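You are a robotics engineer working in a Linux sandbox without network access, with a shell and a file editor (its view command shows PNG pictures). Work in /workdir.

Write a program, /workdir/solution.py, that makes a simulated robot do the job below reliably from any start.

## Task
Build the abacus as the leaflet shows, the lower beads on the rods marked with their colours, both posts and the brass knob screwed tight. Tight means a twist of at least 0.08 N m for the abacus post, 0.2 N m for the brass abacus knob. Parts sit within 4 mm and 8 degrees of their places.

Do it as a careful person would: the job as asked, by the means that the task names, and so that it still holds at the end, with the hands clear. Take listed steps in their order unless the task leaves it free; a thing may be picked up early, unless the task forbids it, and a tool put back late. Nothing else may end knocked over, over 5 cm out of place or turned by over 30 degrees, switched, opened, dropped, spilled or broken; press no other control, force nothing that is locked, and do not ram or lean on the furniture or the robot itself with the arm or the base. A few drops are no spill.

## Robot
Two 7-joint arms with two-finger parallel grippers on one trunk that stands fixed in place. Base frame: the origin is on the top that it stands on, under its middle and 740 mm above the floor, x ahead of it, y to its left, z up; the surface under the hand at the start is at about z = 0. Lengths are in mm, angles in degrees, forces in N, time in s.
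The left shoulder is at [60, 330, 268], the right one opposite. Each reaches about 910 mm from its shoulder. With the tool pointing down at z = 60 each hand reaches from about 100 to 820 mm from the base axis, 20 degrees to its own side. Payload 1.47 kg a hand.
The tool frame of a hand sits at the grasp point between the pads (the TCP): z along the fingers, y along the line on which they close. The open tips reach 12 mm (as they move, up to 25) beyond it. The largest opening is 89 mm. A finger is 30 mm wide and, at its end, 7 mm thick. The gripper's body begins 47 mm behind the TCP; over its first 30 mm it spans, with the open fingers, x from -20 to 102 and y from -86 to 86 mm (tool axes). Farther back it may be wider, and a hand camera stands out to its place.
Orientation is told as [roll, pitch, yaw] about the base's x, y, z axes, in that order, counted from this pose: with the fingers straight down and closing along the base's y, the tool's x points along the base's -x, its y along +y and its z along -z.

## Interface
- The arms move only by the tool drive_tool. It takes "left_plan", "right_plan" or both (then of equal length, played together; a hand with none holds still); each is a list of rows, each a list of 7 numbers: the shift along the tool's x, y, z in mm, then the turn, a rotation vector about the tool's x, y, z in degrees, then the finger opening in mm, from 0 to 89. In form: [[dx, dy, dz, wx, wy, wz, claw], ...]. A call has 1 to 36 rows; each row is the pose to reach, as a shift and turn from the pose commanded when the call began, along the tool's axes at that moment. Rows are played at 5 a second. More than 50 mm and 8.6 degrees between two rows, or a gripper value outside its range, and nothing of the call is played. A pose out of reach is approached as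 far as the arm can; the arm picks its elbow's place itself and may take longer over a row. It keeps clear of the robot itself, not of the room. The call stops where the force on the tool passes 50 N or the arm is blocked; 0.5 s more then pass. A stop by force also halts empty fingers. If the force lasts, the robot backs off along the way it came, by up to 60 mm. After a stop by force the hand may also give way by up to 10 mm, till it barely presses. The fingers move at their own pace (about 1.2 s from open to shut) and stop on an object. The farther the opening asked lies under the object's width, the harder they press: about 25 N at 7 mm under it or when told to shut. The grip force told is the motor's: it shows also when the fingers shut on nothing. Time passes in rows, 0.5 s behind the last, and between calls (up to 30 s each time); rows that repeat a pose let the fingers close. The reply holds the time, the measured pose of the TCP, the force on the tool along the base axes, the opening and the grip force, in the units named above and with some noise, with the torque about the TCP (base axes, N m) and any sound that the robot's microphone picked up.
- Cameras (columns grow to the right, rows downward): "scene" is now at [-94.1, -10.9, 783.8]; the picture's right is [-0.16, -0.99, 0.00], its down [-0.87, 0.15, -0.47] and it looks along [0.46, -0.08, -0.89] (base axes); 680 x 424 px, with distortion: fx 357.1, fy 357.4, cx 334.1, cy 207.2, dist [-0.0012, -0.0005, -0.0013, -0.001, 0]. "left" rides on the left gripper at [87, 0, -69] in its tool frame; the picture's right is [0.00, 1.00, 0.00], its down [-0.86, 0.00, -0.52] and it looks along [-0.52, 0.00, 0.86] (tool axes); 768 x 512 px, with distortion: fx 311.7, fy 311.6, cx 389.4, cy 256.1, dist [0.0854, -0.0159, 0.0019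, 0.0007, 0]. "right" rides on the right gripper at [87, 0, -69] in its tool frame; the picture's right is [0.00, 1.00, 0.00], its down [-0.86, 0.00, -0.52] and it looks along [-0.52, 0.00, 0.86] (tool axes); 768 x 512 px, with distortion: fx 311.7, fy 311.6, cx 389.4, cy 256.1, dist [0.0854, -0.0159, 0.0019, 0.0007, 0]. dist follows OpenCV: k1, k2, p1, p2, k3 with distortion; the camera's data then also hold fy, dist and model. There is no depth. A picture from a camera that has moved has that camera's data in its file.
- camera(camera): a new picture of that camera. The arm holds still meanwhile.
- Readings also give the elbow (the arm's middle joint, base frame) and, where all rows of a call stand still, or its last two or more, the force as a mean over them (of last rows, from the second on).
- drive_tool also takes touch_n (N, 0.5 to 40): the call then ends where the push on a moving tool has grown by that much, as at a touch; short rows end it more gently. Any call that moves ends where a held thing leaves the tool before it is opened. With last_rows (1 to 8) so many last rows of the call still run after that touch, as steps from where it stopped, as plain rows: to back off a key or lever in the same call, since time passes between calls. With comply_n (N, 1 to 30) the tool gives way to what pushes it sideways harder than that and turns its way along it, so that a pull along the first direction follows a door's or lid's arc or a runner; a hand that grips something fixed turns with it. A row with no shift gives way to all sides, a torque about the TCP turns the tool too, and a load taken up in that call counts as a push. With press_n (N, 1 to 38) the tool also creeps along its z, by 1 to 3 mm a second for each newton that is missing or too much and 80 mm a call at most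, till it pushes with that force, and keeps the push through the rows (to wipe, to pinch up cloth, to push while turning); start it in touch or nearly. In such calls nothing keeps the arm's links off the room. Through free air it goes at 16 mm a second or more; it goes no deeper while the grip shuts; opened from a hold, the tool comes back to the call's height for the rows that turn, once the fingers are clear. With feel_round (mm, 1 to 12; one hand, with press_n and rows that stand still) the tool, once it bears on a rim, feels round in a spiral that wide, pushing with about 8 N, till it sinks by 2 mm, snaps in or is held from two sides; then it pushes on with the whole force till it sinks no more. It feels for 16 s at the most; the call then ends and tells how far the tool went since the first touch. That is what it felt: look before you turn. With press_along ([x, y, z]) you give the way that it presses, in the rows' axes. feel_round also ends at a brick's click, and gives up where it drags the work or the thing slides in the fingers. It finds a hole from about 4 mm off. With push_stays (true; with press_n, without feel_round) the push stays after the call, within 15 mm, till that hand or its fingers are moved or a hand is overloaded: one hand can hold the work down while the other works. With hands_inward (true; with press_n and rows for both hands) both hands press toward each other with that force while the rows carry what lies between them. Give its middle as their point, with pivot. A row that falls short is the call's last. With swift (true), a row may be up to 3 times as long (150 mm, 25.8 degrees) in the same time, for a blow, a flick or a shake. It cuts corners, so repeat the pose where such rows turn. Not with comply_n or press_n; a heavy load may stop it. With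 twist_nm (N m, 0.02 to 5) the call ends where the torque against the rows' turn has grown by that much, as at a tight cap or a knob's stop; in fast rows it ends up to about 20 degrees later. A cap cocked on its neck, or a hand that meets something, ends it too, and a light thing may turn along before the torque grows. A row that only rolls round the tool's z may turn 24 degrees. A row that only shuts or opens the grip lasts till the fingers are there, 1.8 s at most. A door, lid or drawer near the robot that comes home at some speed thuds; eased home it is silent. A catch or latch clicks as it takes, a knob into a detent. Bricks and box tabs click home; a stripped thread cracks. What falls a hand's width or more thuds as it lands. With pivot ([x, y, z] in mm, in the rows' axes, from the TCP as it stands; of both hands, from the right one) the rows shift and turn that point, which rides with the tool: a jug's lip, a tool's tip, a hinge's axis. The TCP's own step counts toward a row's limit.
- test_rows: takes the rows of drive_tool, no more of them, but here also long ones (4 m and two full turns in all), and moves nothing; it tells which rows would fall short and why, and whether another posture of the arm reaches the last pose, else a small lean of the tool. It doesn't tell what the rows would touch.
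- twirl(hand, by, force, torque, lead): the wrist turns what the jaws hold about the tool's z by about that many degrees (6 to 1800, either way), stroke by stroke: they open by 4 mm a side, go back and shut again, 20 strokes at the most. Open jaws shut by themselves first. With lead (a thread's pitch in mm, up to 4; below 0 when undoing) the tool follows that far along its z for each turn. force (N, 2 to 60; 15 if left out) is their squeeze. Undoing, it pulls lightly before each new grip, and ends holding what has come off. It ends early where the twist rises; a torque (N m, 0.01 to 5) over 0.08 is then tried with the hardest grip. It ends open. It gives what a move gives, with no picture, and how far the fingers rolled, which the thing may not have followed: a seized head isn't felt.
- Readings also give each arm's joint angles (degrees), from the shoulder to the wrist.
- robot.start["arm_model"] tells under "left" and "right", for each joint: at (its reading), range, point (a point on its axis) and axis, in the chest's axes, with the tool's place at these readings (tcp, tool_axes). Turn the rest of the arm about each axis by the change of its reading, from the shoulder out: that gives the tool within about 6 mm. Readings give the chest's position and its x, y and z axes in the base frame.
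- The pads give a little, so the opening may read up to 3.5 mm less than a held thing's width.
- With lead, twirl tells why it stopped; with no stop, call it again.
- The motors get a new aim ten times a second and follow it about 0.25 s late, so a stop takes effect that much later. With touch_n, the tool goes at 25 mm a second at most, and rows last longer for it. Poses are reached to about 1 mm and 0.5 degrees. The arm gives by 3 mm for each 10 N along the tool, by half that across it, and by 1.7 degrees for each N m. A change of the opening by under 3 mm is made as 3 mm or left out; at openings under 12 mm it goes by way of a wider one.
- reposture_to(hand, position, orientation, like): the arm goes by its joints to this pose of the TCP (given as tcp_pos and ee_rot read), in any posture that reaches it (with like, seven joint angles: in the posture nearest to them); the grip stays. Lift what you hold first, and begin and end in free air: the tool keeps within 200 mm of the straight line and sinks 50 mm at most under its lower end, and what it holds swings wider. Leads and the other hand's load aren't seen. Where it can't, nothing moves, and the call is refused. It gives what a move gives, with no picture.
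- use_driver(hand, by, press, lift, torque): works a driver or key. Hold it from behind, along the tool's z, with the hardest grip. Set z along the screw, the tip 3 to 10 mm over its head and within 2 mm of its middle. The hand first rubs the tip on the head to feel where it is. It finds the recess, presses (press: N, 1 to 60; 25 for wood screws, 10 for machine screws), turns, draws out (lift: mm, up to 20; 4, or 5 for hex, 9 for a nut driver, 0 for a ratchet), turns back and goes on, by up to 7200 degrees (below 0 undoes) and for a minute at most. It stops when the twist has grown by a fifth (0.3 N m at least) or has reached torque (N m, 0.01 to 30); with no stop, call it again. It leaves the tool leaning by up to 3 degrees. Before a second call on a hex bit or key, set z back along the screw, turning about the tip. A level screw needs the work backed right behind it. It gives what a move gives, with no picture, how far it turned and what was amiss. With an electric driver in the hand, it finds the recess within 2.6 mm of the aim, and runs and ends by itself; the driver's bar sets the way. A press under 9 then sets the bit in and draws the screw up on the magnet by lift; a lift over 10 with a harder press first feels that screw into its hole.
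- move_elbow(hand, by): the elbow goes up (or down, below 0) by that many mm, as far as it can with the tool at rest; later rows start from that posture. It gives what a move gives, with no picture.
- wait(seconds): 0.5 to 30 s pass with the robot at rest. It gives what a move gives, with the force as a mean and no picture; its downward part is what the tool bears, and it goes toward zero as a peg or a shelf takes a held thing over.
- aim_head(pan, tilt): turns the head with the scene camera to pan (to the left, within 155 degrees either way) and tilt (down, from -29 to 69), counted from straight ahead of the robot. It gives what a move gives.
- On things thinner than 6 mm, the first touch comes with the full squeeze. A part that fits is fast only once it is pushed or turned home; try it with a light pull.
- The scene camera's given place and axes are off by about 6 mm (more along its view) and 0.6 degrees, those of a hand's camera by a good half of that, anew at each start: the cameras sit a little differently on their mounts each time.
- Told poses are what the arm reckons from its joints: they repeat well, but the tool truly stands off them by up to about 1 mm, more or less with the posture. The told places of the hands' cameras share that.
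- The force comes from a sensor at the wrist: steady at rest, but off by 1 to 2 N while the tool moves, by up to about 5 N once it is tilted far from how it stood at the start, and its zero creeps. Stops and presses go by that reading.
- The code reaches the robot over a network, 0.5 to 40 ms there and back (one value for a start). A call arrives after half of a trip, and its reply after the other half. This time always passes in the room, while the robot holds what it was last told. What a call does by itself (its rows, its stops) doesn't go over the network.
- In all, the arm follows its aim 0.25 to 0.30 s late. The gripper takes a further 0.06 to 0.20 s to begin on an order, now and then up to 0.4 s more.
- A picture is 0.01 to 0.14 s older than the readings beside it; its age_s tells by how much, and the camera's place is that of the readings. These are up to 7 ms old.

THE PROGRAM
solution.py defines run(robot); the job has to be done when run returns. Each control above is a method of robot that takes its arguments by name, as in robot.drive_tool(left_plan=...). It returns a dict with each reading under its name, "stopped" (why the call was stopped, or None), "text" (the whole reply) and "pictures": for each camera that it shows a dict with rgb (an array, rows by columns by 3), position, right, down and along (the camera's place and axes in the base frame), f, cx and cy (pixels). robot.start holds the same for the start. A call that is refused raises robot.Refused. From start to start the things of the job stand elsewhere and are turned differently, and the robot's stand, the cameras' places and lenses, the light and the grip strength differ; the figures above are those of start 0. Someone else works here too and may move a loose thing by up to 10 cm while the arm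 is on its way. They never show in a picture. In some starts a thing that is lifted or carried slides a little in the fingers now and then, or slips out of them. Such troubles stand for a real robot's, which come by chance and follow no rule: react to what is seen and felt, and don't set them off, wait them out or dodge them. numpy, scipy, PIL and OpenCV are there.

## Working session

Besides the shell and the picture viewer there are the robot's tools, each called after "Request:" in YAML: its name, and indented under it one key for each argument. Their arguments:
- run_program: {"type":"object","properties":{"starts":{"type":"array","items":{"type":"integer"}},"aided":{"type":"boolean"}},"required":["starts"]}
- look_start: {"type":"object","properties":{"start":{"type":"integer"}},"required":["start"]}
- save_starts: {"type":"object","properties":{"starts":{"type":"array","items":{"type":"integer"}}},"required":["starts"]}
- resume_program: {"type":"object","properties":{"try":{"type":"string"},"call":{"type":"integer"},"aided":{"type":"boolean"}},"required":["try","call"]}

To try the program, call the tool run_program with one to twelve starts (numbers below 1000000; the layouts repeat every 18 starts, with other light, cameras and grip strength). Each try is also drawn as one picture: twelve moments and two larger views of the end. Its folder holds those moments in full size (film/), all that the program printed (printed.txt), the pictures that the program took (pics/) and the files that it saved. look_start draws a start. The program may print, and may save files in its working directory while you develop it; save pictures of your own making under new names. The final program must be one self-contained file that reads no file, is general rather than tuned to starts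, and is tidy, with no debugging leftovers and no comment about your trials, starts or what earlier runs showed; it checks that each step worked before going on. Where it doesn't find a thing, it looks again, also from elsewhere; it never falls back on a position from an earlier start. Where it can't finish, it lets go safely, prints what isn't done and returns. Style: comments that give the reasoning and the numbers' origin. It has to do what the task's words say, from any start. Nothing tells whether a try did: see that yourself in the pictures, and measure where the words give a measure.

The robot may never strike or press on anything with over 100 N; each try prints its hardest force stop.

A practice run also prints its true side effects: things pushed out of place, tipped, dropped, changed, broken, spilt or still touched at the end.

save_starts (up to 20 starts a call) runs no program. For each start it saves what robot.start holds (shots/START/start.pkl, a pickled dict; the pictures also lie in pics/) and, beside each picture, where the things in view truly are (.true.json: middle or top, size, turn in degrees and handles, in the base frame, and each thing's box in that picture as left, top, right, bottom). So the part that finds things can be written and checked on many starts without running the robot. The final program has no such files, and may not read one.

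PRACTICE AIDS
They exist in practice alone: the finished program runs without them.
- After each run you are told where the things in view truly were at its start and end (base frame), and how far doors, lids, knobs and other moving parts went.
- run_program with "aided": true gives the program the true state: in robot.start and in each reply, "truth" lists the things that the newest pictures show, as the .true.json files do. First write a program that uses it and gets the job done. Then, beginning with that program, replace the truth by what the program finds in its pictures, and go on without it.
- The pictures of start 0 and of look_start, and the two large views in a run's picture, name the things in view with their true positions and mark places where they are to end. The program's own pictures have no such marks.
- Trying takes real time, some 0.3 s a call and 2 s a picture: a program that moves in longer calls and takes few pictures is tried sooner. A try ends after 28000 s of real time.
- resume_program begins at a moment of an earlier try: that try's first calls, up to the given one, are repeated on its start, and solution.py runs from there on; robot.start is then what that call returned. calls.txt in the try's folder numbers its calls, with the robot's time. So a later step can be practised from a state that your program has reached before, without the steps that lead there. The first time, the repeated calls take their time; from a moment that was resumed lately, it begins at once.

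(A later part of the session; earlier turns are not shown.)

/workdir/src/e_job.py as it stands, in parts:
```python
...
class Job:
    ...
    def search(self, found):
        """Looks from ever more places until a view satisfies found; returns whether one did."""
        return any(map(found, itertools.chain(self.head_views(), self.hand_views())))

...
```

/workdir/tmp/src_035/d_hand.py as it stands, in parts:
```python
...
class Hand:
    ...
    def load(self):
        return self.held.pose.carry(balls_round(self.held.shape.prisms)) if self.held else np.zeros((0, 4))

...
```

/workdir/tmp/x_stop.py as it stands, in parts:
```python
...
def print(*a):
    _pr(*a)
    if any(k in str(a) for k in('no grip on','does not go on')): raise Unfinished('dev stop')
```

```bash
cd /workdir && cat > tmp/t113.py <<'E'
import re,glob,collections
H=collections.Counter(); S=[]
for f in sorted(glob.glob('runs/0[23]*/log.txt')):
    for l in open(f):
        m=re.search(r' q\[(.*?)\]',l)
        if not m: continue
        q=[int(x) for x in m.group(1).split(',')]
        if q[3]>=150:
            H[q[3]//2*2]+=1
            if 'STOP' in l: S.append((f[5:-8],l[:230].rstrip()))
print(sorted(H.items()))
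for s in S: print(*s)
E
python3 tmp/t113.py | cut -c1-250 | head -60; grep -n "640\.\|636\." runs/037_start31/calls.txt | cut -c1-900
```

```text
[(150, 583), (152, 323), (154, 472), (156, 243), (158, 351), (160, 196), (162, 117), (164, 97), (166, 142), (168, 116), (170, 105), (172, 139), (174, 129), (176, 97), (178, 32)]
020_start21   119.2   drive_* r [317.6, -184.4, 185.4] [0.0, -0.1, -117.8] g9.4 F[-0.3, -0.2, 0.3] q[33, -32, -3, 154, -2, 59, -31]  STOP stopped in row 6 (right hand): the force on the tool changed by as much as was asked; the commanded pose
020_start21   207.2   twirl  r [317.8, -184.6, 181.3] [0.0, 0.0, 139.7] g15.7 F[-0.1, -0.5, -0.3] q[6, -35, 22, 154, 14, 60, 58] {'fingers rolled': 176.0, 'strokes': 3} STOP the twist at the wrist rose to the torque asked for
020_start21   220.7   drive_  r [317.5, -184.2, 148.4] [0.0, 0.0, 0.4] g15.7 F[0.0, -0.3, -0.2] q[50, -31, -21, 157, -14, 52, -140]  STOP stopped in row 12 (right hand): the torque grew by the amount asked; the commanded pose is now the measu
020_start22   228.3   drive_* r [250.4, -143.7, 184.7] [-0.3, 0.0, -56.5] g9.6 F[-0.1, -0.3, 0.6] q[35, -40, 9, 158, 7, 62, -85]  STOP stopped in row 6 (right hand): the force on the tool changed by as much as was asked; the commanded pose no
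020_start22   315.7   twirl  r [250.1, -144.1, 181.1] [0.0, -0.2, 145.3] g15.6 F[0.5, 0.0, 0.0] q[14, -44, 28, 158, 21, 65, 60] {'fingers rolled': 176.0, 'strokes': 3} STOP the twist at the wrist rose to the torque asked for
020_start22   334.9   drive_  r [250.9, -143.4, 147.7] [-0.2, 0.2, 31.6] g15.6 F[0.6, -0.3, 0.2] q[67, -39, -23, 162, -18, 56, -153]  STOP stopped in row 3 (right hand): the torque grew by the amount asked; the commanded pose is now the measu
020_start23   231.0   drive_* r [295.8, -167.3, 183.7] [0.1, 0.1, -34.7] g9.5 F[0.0, -0.2, 0.6] q[36, -35, -2, 156, -1, 59, -110]  STOP stopped in row 6 (right hand): the force on the tool changed by as much as was asked; the commanded pose n
020_start23   319.2   twirl  r [296.0, -167.3, 182.0] [-0.1, -0.2, 151.7] g15.6 F[0.3, 0.4, 0.1] q[11, -37, 22, 155, 16, 61, 50] {'fingers rolled': 175.0, 'strokes': 3} STOP the twist at the wrist rose to the torque asked for
020_start23   329.5   drive_  r [295.9, -166.2, 148.2] [0.2, 0.1, 81.6] g15.6 F[-0.1, 0.4, 0.1] q[-4, -39, 39, 158, 28, 58, 111]  STOP stopped in row 10 (right hand): the torque grew by the amount asked; the commanded pose is now the measured
020_start24   237.5   drive_* r [346.7, -276.8, 185.5] [-0.1, -0.1, -31.5] g9.5 F[-0.1, -0.5, 0.5] q[28, -35, -16, 154, -11, 60, -128]  STOP stopped in row 6 (right hand): the force on the tool changed by as much as was asked; the commanded p
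020_start24   327.1   twirl  r [346.5, -276.7, 181.1] [0.0, -0.1, 131.9] g15.6 F[0.0, 0.0, 0.0] q[-5, -34, 14, 155, 10, 59, 50] {'fingers rolled': 174.0, 'strokes': 3} STOP the twist at the wrist rose to the torque asked for
020_start24   337.9   drive_  r [347.3, -277.0, 148.4] [0.1, 0.0, 85.0] g15.6 F[0.0, 0.1, -0.1] q[-14, -32, 25, 158, 16, 53, 92]  STOP stopped in row 11 (right hand): the torque grew by the amount asked; the commanded pose is now the measured
020_start27   253.5   drive_* l [375.4, 389.5, 186.9] [0.0, 0.6, -124.8] g9.6 F[-0.3, -0.4, 1.3] q[-12, -27, 1, 150, 0, 57, 45]  STOP stopped in row 6 (left hand): the force on the tool changed by as much as was asked; the commanded pose now
020_start27   343.9   twirl  l [375.1, 389.6, 181.6] [-0.1, 0.3, 131.9] g15.6 F[-0.1, 0.2, 0.9] q[4, -28, -14, 150, -8, 56, -52] {'fingers rolled': 175.0, 'strokes': 3} STOP the twist at the wrist rose to the torque asked for
020_start27   357.0   drive_  l [374.4, 389.8, 148.0] [-0.2, 0.0, -15.4] g16.1 F[-0.1, 0.2, 0.9] q[-35, -25, 24, 153, 13, 51, 143]  STOP stopped in row 10 (left hand): the torque grew by the amount asked; the commanded pose is now the measure
022_start3   120.1   drive_* r [317.9, -184.9, 184.9] [-0.2, 0.0, -117.9] g9.7 F[-2.9, 0.9, 1.4] q[29, -32, 0, 154, 0, 59, -33]  STOP stopped in row 7 (right hand): the force on the tool changed by as much as was asked; the commanded pose no
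022_start3   209.7   twirl  r [317.8, -184.4, 181.3] [0.0, -0.1, 144.9] g15.5 F[-0.1, 0.1, -0.1] q[7, -34, 21, 154, 14, 59, 53] {'fingers rolled': 180.0, 'strokes': 3} STOP the twist at the wrist rose to the torque asked for
022_start3   224.1   drive_  r [317.7, -184.4, 148.2] [0.1, 0.0, -3.4] g15.5 F[0.0, 0.0, 0.3] q[50, -31, -20, 158, -13, 52, -137]  STOP stopped in row 13 (right hand): the torque grew by the amount asked; the commanded pose is now the measur
023_start3   123.9   drive_* r [317.4, -184.5, 184.0] [0.0, 0.0, -118.3] g9.7 F[-0.1, -0.2, 0.6] q[29, -32, 0, 154, 0, 58, -32]  STOP stopped in row 7 (right hand): the force on the tool changed by as much as was asked; the commanded pose no
023_start3   214.9   twirl  r [317.7, -184.8, 180.8] [0.0, 0.2, 144.4] g15.5 F[0.1, 0.0, 0.0] q[7, -34, 21, 154, 13, 59, 54] {'fingers rolled': 180.0, 'strokes': 3} STOP the twist at the wrist rose to the torque asked for
023_start3   227.4   drive_  r [317.4, -184.5, 148.9] [-0.1, 0.0, 5.3] g15.5 F[-0.1, 0.3, 0.4] q[52, -31, -22, 157, -14, 53, -144]  STOP stopped in row 8 (right hand): the torque grew by the amount asked; the commanded pose is now the measur
023_start9   324.2   drive_* l [369.8, 407.6, 119.9] [0.0, -37.8, -74.0] g15.7 F[-1.3, 0.4, 0.3] q[-32, -9, -3, 150, 41, 61, 43]  STOP stopped in row 6 (left hand): the force on the tool changed by as much as was asked; the commanded pose no
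023_start9   427.2   twirl  l [375.5, 388.1, 181.6] [0.1, 0.1, -152.9] g15.7 F[-0.9, 0.0, -0.1] q[-10, -26, 0, 150, 0, 56, 17] {'fingers rolled': 63.0, 'strokes': 3} STOP the twist at the wrist rose to the torque asked for
023_start9   438.0   drive_  l [376.0, 388.0, 148.4] [-0.1, -0.2, -8.3] g15.7 F[-0.8, -0.2, 0.0] q[-37, -26, 26, 153, 14, 51, 150]  STOP stopped in row 6 (left hand): the torque grew by the amount asked; the commanded pose is now the measure
024_start31   334.3   drive_  r [358.7, -169.9, 148.2] [0.1, 0.1, 102.4] g15.6 F[0.2, 0.3, 0.0] q[-2, -22, 29, 150, 14, 50, 95]  STOP stopped in row 8 (right hand): the torque grew by the amount asked; the commanded pose is now the measured o
024_start33    95.5   drive_* r [316.9, -279.9, 183.6] [-0.2, 0.0, -95.2] g9.5 F[-0.5, -0.3, 0.7] q[12, -41, -1, 159, -1, 62, -73]  STOP stopped in row 6 (right hand): the force on the tool changed by as much as was asked; the commanded pose
024_start33   183.7   twirl  r [316.6, -280.3, 181.7] [0.0, 0.3, 130.2] g15.5 F[-0.1, 0.2, 0.0] q[-5, -42, 15, 159, 11, 62, 51] {'fingers rolled': 175.0, 'strokes': 3} STOP the twist at the wrist rose to the torque asked for
024_start33   194.0   drive_  r [316.3, -280.5, 148.6] [0.2, 0.0, 27.2] g15.5 F[-0.1, 0.2, 0.3] q[-28, -47, 38, 162, 31, 62, 138]  STOP stopped in row 6 (right hand): the torque grew by the amount asked; the commanded pose is now the measured
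024_start39    92.2   drive_* r [317.7, -184.2, 184.2] [-0.1, -0.1, -118.0] g9.6 F[-0.3, 0.2, 1.0] q[29, -32, 1, 154, 0, 59, -33]  STOP stopped in row 6 (right hand): the force on the tool changed by as much as was asked; the commanded pose n
024_start39   180.0   twirl  r [317.1, -184.4, 181.5] [-0.1, 0.0, 139.8] g15.5 F[0.3, 0.0, 0.0] q[6, -35, 22, 154, 14, 60, 58] {'fingers rolled': 176.0, 'strokes': 3} STOP the twist at the wrist rose to the torque asked for
024_start39   191.7   drive_  r [318.0, -184.5, 149.0] [0.1, 0.0, 7.9] g15.5 F[0.0, 0.7, 0.0] q[52, -31, -23, 157, -14, 53, -147]  STOP stopped in row 7 (right hand): the torque grew by the amount asked; the commanded pose is now the measured
024_start40   230.6   drive_* r [251.5, -143.8, 183.8] [-0.1, -0.2, -107.8] g10.1 F[-0.3, 0.3, 0.4] q[30, -41, 14, 158, 10, 62, -37]  STOP stopped in row 7 (right hand): the force on the tool changed by as much as was asked; the commanded pos
024_start40   327.0   twirl  r [251.5, -144.5, 181.0] [0.1, -0.1, -56.5] g15.7 F[0.2, 0.6, -0.5] q[49, -40, -4, 159, -4, 61, -76] {'fingers rolled': 2.0, 'strokes': 2} STOP the twist at the wrist rose to the torque asked for
024_start40   345.9   drive_  r [251.7, -143.9, 148.4] [0.1, -0.1, 23.7] g15.7 F[0.0, 0.7, -0.3] q[66, -39, -22, 162, -16, 55, -146]  STOP stopped in row 7 (right hand): the torque grew by the amount asked; the commanded pose is now the measu
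025_start42   438.8   drive_* r [348.0, -276.3, 184.2] [0.0, -0.1, -31.4] g9.7 F[-0.3, -0.4, 0.7] q[12, -33, -2, 154, -1, 59, -137]  STOP stopped in row 7 (right hand): the force on the tool changed by as much as was asked; the commanded pose
025_start42   527.9   twirl  r [348.2, -277.0, 181.4] [-0.2, 0.0, 132.0] g15.5 F[0.3, 0.0, 0.1] q[-5, -34, 14, 155, 10, 59, 50] {'fingers rolled': 174.0, 'strokes': 3} STOP the twist at the wrist rose to the torque asked for
025_start42   539.3   drive_  r [348.2, -276.5, 148.6] [-0.1, 0.2, 84.8] g15.5 F[0.4, -0.2, 0.2] q[-14, -32, 25, 158, 16, 53, 93]  STOP stopped in row 12 (right hand): the torque grew by the amount asked; the commanded pose is now the measure
026_start49   324.1   drive_  r [357.2, -169.7, 148.7] [0.2, -0.1, 105.7] g16.1 F[-1.5, -0.3, 0.0] q[-1, -22, 29, 150, 14, 50, 92]  STOP stopped in row 5 (right hand): the torque grew by the amount asked; the commanded pose is now the measure
026_start51    92.3   drive_* r [317.0, -280.1, 185.2] [-0.1, 0.1, -96.0] g10.1 F[-0.3, 0.3, 0.5] q[12, -41, -1, 159, -1, 62, -72]  STOP stopped in row 7 (right hand): the force on the tool changed by as much as was asked; the commanded pose
026_start51   180.9   twirl  r [316.6, -279.9, 181.6] [-0.1, 0.2, 117.9] g15.5 F[0.0, 0.2, 0.2] q[-7, -43, 18, 159, 13, 63, 62] {'fingers rolled': 176.0, 'strokes': 3} STOP the twist at the wrist rose to the torque asked for
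026_start51   193.3   drive_  r [317.2, -279.6, 148.4] [0.2, 0.2, 13.3] g15.5 F[0.1, 0.2, 0.6] q[-30, -48, 41, 161, 33, 63, 150]  STOP stopped in row 14 (right hand): the torque grew by the amount asked; the commanded pose is now the measured
026_start57    92.7   drive_* r [318.0, -184.6, 183.8] [0.0, 0.0, -118.2] g9.6 F[-0.2, -0.2, 0.6] q[29, -32, 1, 154, 0, 58, -33]  STOP stopped in row 6 (right hand): the force on the tool changed by as much as was asked; the commanded pose no
026_start57   181.9   twirl  r [317.8, -185.0, 180.7] [0.1, -0.2, 137.4] g15.6 F[-0.1, -0.3, -0.1] q[6, -35, 22, 154, 15, 60, 59] {'fingers rolled': 176.0, 'strokes': 3} STOP the twist at the wrist rose to the torque asked for
026_start57   194.2   drive_  r [317.7, -184.9, 148.4] [0.0, -0.1, 8.0] g15.6 F[-0.4, -0.1, 0.0] q[52, -31, -22, 158, -14, 52, -147]  STOP stopped in row 6 (right hand): the torque grew by the amount asked; the commanded pose is now the measu
026_start60   229.2   drive_* r [347.7, -277.0, 184.5] [0.1, 0.1, -31.6] g9.7 F[-0.1, -0.3, 0.9] q[29, -35, -18, 154, -11, 60, -128]  STOP stopped in row 6 (right hand): the force on the tool changed by as much as was asked; the commanded pos
026_start60   318.0   twirl  r [344.7, -276.7, 181.1] [-0.1, 0.1, 130.7] g15.5 F[0.1, 0.0, 0.1] q[-4, -35, 14, 155, 9, 59, 52] {'fingers rolled': 175.0, 'strokes': 3} STOP the twist at the wrist rose to the torque asked for
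026_start60   330.6   drive_  r [345.6, -276.9, 147.9] [0.1, 0.0, 83.0] g15.5 F[-3.0, -0.5, 0.8] q[-14, -33, 25, 158, 17, 53, 94]  STOP stopped in row 12 (right hand): the torque grew by the amount asked; the commanded pose is now the measure
028_start63   250.1   drive_* l [375.4, 388.3, 183.6] [-0.1, 0.0, -124.2] g10.1 F[-0.8, 0.3, 0.4] q[-10, -26, 0, 150, 0, 57, 45]  STOP stopped in row 6 (left hand): the force on the tool changed by as much as was asked; the commanded pose now
028_start63   339.6   twirl  l [374.9, 392.0, 181.5] [0.2, 0.1, 137.3] g15.7 F[0.6, -0.1, -0.2] q[5, -27, -16, 150, -8, 57, -47] {'fingers rolled': 174.0, 'strokes': 3} STOP the twist at the wrist rose to the torque asked for
028_start63   351.7   drive_  l [375.7, 390.8, 148.0] [0.3, 0.1, -15.6] g15.7 F[0.8, 2.6, -0.4] q[-33, -25, 22, 153, 11, 50, 145]  STOP stopped in row 10 (left hand): the torque grew by the amount asked; the commanded pose is now the measured
032_start5   691.5   drive_* r [280.3, 4.7, 125.5] [0.3, -38.2, -0.7] g15.6 F[0.1, -0.8, 0.4] q[60, -8, 10, 150, -60, 40, -61]  STOP stopped in row 8 (right hand): the force on the tool changed by as much as was asked; the commanded pose now
032_start5   695.7   drive_* r [279.8, -4.1, 125.3] [0.3, -38.2, -0.7] g15.6 F[0.2, -1.0, 0.5] q[59, -9, 10, 151, -60, 40, -61]  STOP stopped in row 5 (right hand): the force on the tool changed by as much as was asked; the commanded pose no
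032_start5   700.7   drive_* r [279.1, -3.9, 125.3] [0.3, -38.2, -0.7] g15.6 F[0.4, -0.9, 0.2] q[59, -9, 11, 151, -60, 40, -61]  STOP stopped in row 5 (right hand): the force on the tool changed by as much as was asked; the commanded pose no
032_start5   705.9   drive_* r [281.6, -3.6, 124.7] [-0.4, -38.5, -0.3] g15.6 F[0.0, -1.0, 0.4] q[59, -9, 11, 151, -60, 40, -61]  STOP stopped in row 5 (right hand): the force on the tool changed by as much as was asked; the commanded pose n
032_start5   710.9   drive_* r [280.5, -4.8, 125.2] [-0.2, -38.0, -0.4] g15.6 F[0.6, -1.4, 0.1] q[58, -9, 11, 151, -60, 40, -62]  STOP stopped in row 5 (right hand): the force on the tool changed by as much as was asked; the commanded pose n
032_start5   716.0   drive_* r [279.9, -2.3, 125.0] [0.4, -38.2, -0.8] g15.6 F[0.3, -1.3, 0.4] q[58, -9, 11, 151, -60, 40, -61]  STOP stopped in row 5 (right hand): the force on the tool changed by as much as was asked; the commanded pose no
032_start5   721.0   drive_* r [280.2, -4.7, 124.7] [-0.4, -38.4, -0.3] g15.6 F[0.0, -0.9, 0.3] q[58, -9, 12, 151, -60, 40, -61]  STOP stopped in row 5 (right hand): the force on the tool changed by as much as was asked; the commanded pose n
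032_start5   726.0   drive_* r [281.1, -2.7, 124.9] [0.4, -38.1, -0.8] g15.6 F[0.1, -1.0, -0.2] q[58, -9, 12, 151, -60, 40, -61]  STOP stopped in row 5 (right hand): the force on the tool changed by as much as was asked; the commanded pose n
032_start5   731.0   drive_* r [276.9, -3.4, 124.7] [-0.4, -38.4, -0.3] g15.6 F[0.3, -0.7, 0.1] q[58, -9, 13, 151, -60, 41, -61]  STOP stopped in row 5 (right hand): the force on the tool changed by as much as was asked; the commanded pose n
279:279 636.4 s drive_tool
280:280 640.4 s drive_tool
```

```bash
cd /workdir && python3 - <<'E'
import pickle,cv2,numpy as np
ims=[]
for n in (53,54,55,56):
    d=pickle.load(open(f'runs/037_start31/p{n:03d}.pkl','rb'))
    ims.append(cv2.imdecode(d['pic']['png'],1)[...,::-1])
cv2.imwrite('tmp/o.png',np.vstack([np.hstack(ims[:2]),np.hstack(ims[2:])]))
E
grep -h "drag\|limit at 50" runs/037_*/log.txt | grep -v PIC | cut -c1-200; for k in 27 30 31 22; do grep -B3 "PIC .* drag" runs/037_start$k/log.txt | grep drive | cut -c1-130 | awk 'NR%3!=0'; done
```

```text
  299.0 PRINT drag yellow 0 [333.0, -25.0, 0.0] lean 0 -> True 0 [296.0, 12.0, 0.0] pic 32
  607.7 PRINT drag green 0 [144.0, 107.0, 0.0] lean 0 -> True 0 [195.0, 111.0, 0.0] pic 54
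  850.0 PRINT drag blue 0 [300.0, 2.0, 0.0] lean 0 -> True 0 [348.0, 6.0, 0.0] pic 74
  139.0 PRINT drag green 0 [568.0, 240.0, 0.0] lean 0 -> True 0 [532.0, 276.0, 0.0] pic 16
  256.8 PRINT drag yellow 0 [293.0, 84.0, 0.0] lean 0 -> True 0 [344.0, 83.0, 0.0] pic 26
  548.1 PRINT drag green 0 [524.0, 278.0, 0.0] lean 0 -> True 0 [527.0, 227.0, 0.0] pic 46
  856.9 PRINT drag blue 0 [376.0, 83.0, 0.0] lean 0 -> False 0 [433.0, 67.0, 0.0] pic 68
  188.5 PRINT drag yellow 0 [210.0, -162.0, 0.0] lean 0 -> True 0 [211.0, -215.0, 0.0] pic 23
  353.9 PRINT drag green 0 [413.0, 269.0, 0.0] lean 0 -> False 0 [474.0, 269.0, 0.0] pic 39
  549.4 PRINT drag blue 0 [393.0, -214.0, 0.0] lean 0 -> True 0 [384.0, -264.0, 0.0] pic 56
  688.1 PRINT drag yellow 0 [309.0, 159.0, 0.0] lean 0 -> False 0 [369.0, 159.0, 0.0] pic 69
  137.5 PRINT drag green 0 [405.0, 111.0, 0.0] lean 0 -> False 0 [390.0, 168.0, 0.0] pic 16
  163.7 PRINT drag green 0 [399.0, 148.0, 0.0] lean 0 -> False 0 [399.0, 87.0, 0.0] pic 18
  327.3 PRINT drag yellow 0 [171.0, 174.0, 0.0] lean 15 -> False 0 [200.0, 226.0, 0.0] pic 32
  640.4   drive_  r [211.4, -25.2, 44.4] [-0.1, 0.1, -149.8] g0.0 F[0.9, 0.5, -0.3] q[42, -2, 22, 156, 2, 26, 32]  STOP stopped in row 18 (right hand): the force on the tool passed its limit at 50 N (
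  642.8 PRINT drag green 0 [211.0, 21.0, 0.0] lean 0 -> True 0 [213.0, -17.0, 0.0] pic 55
  890.1 PRINT drag blue 0 [190.0, 148.0, 0.0] lean 0 -> True 0 [243.0, 151.0, 0.0] pic 75
  131.8   drive_* l [568.6, 239.7, 43.6] [0.1, 0.0, 105.0] g0.0 F[0.4, -0.3, 0.9] q[8, 24, 2, 118, -2, 38, -64]  STOP stopped in r
  136.6   drive_  l [526.5, 281.4, 43.6] [0.0, 0.1, 105.0] g0.0 F[1.5, -1.3, 4.7] q[4, 17, 2, 129, -1, 34, -69]    
  249.8   drive_* l [293.8, 83.1, 43.9] [-0.2, 0.1, -150.2] g0.0 F[-0.1, -0.1, 1.6] q[37, -2, 10, 155, 0, 27, 76]  STOP stopped in
  254.3   drive_  l [353.4, 83.4, 43.8] [-0.2, 0.0, -150.2] g0.0 F[-1.4, -0.6, 4.2] q[33, 5, 6, 147, -1, 28, 71]    
  541.0   drive_* l [523.9, 277.5, 43.6] [0.1, 0.2, -105.1] g0.0 F[-0.4, 0.4, 1.4] q[-3, 17, 9, 129, -5, 34, 85]  STOP stopped in 
  545.6   drive_  l [523.7, 217.8, 43.5] [0.1, 0.3, -105.1] g0.0 F[-0.2, 1.5, 3.8] q[4, 19, 10, 127, -6, 34, 93]    
  849.8   drive_* l [375.9, 81.9, 43.6] [-0.2, -0.1, -134.9] g0.0 F[-1.1, 0.6, 1.2] q[40, 8, -2, 143, 1, 30, 82]  STOP stopped in 
  854.4   drive_  l [433.5, 66.8, 27.9] [-0.2, -0.2, -134.9] g0.0 F[-0.9, 0.5, 0.6] q[38, 18, -3, 131, 2, 31, 79]    
  181.4   drive_* l [210.6, -162.5, 44.3] [0.1, -0.1, -45.1] g0.0 F[-0.1, 0.2, 0.6] q[69, 24, 4, 118, -3, 38, -150]  STOP stopped 
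  186.2   drive_  l [210.7, -221.6, 44.4] [0.1, -0.1, -45.0] g0.0 F[0.7, 2.1, 4.8] q[70, 33, 5, 103, -4, 44, -147]    
  346.8   drive_* l [413.2, 268.5, 44.6] [0.0, -0.1, -135.1] g0.0 F[-0.2, -0.2, 0.5] q[3, 1, 7, 152, 0, 27, 55]  STOP stopped in r
  351.5   drive_  l [474.2, 268.4, 46.3] [0.2, -0.2, -135.0] g0.0 F[0.0, -1.2, 4.4] q[2, 10, 6, 140, -2, 31, 54]    
  542.3   drive_* r [392.8, -213.9, 44.2] [0.1, 0.0, -149.7] g0.0 F[-0.1, 0.4, -0.4] q[17, 0, 2, 153, 0, 27, -11]  STOP stopped in
  547.0   drive_  r [377.5, -271.7, 44.2] [0.0, 0.3, -149.7] g0.0 F[0.4, 2.5, 5.1] q[13, -5, -3, 159, 0, 26, -20]    
  680.4   drive_* r [309.6, 159.6, 44.3] [0.2, -0.1, -74.9] g0.0 F[0.2, 0.4, 0.0] q[64, 29, -2, 109, 1, 41, -43]  STOP stopped in 
  685.0   drive_  r [369.1, 159.0, 37.9] [0.1, -0.1, -75.0] g0.0 F[0.2, 0.5, -0.6] q[59, 35, -2, 102, 1, 44, -48]    
  130.2   drive_* l [404.9, 110.3, 44.6] [-0.1, 0.0, 60.0] g0.0 F[0.3, 0.2, 0.4] q[30, 8, 2, 142, -1, 30, -87]  STOP stopped in ro
  135.0   drive_  l [389.5, 167.6, 45.0] [-0.3, 0.3, 59.9] g0.0 F[-2.0, -1.3, 8.5] q[26, 2, 0, 150, 1, 27, -95]    
  156.8   drive_* l [398.8, 148.3, 44.6] [0.2, 0.0, 60.0] g0.0 F[0.2, 0.0, 0.8] q[27, 5, 1, 146, 0, 29, -92]  STOP stopped in row 
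  161.3   drive_  l [399.0, 87.7, 43.0] [0.1, -0.1, 59.9] g0.0 F[0.6, -0.4, 4.3] q[31, 10, 4, 140, -2, 30, -83]    
  320.2   drive_* r [167.9, 172.8, 47.3] [0.2, -14.9, -150.1] g0.0 F[0.0, 0.8, -0.4] q[68, 30, 7, 106, 8, 55, 39]  STOP stopped in
  324.7   drive_  r [197.1, 224.9, 27.2] [0.2, -15.0, -150.1] g0.0 F[-1.5, -2.2, 4.8] q[68, 42, 6, 89, 7, 60, 39]    
  636.4   drive_* r [210.7, 20.6, 44.4] [0.0, -0.2, -149.8] g0.0 F[0.8, 0.3, 0.2] q[44, 5, 23, 147, -4, 29, 39]  STOP stopped in r
  640.4   drive_  r [211.4, -25.2, 44.4] [-0.1, 0.1, -149.8] g0.0 F[0.9, 0.5, -0.3] q[42, -2, 22, 156, 2, 26, 32]  STOP stopped in
  882.9   drive_* r [190.9, 148.7, 44.3] [0.2, 0.2, 0.0] g0.0 F[0.6, 0.3, 0.6] q[74, 21, 1, 123, 0, 36, -106]  STOP stopped in row
  887.7   drive_  r [250.2, 149.7, 44.1] [0.2, 0.0, 0.1] g0.0 F[-1.9, 0.1, 4.4] q[68, 24, 0, 118, 0, 38, -112]    
  291.4   drive_* l [333.2, -24.3, 44.3] [0.0, 0.3, -105.1] g0.0 F[0.4, 0.5, 0.8] q[49, 14, 3, 133, -2, 33, 129]  STOP stopped in 
  295.9   drive_  l [292.1, 17.2, 44.6] [0.4, -0.1, -105.1] g0.0 F[1.9, -1.5, 5.7] q[49, 6, 4, 146, -1, 28, 129]    
  600.9   drive_* r [144.4, 106.7, 44.1] [-0.1, -0.1, 15.0] g0.0 F[0.8, 0.0, 0.5] q[77, 14, 2, 134, -1, 32, -115]  STOP stopped in
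  605.4   drive_  r [203.8, 107.5, 44.0] [0.0, 0.0, 15.2] g0.0 F[-2.2, 0.0, 5.7] q[71, 16, 1, 131, 0, 33, -123]    
  843.0   drive_* r [300.4, 2.6, 44.1] [0.0, 0.2, 0.1] g0.0 F[0.4, -0.3, 1.2] q[42, 9, 12, 141, -4, 30, -124]  STOP stopped in row
  847.7   drive_  r [360.2, 2.6, 44.2] [0.0, 0.4, 0.1] g0.0 F[-2.3, -0.1, 6.8] q[37, 15, 10, 133, -4, 33, -129]    
```

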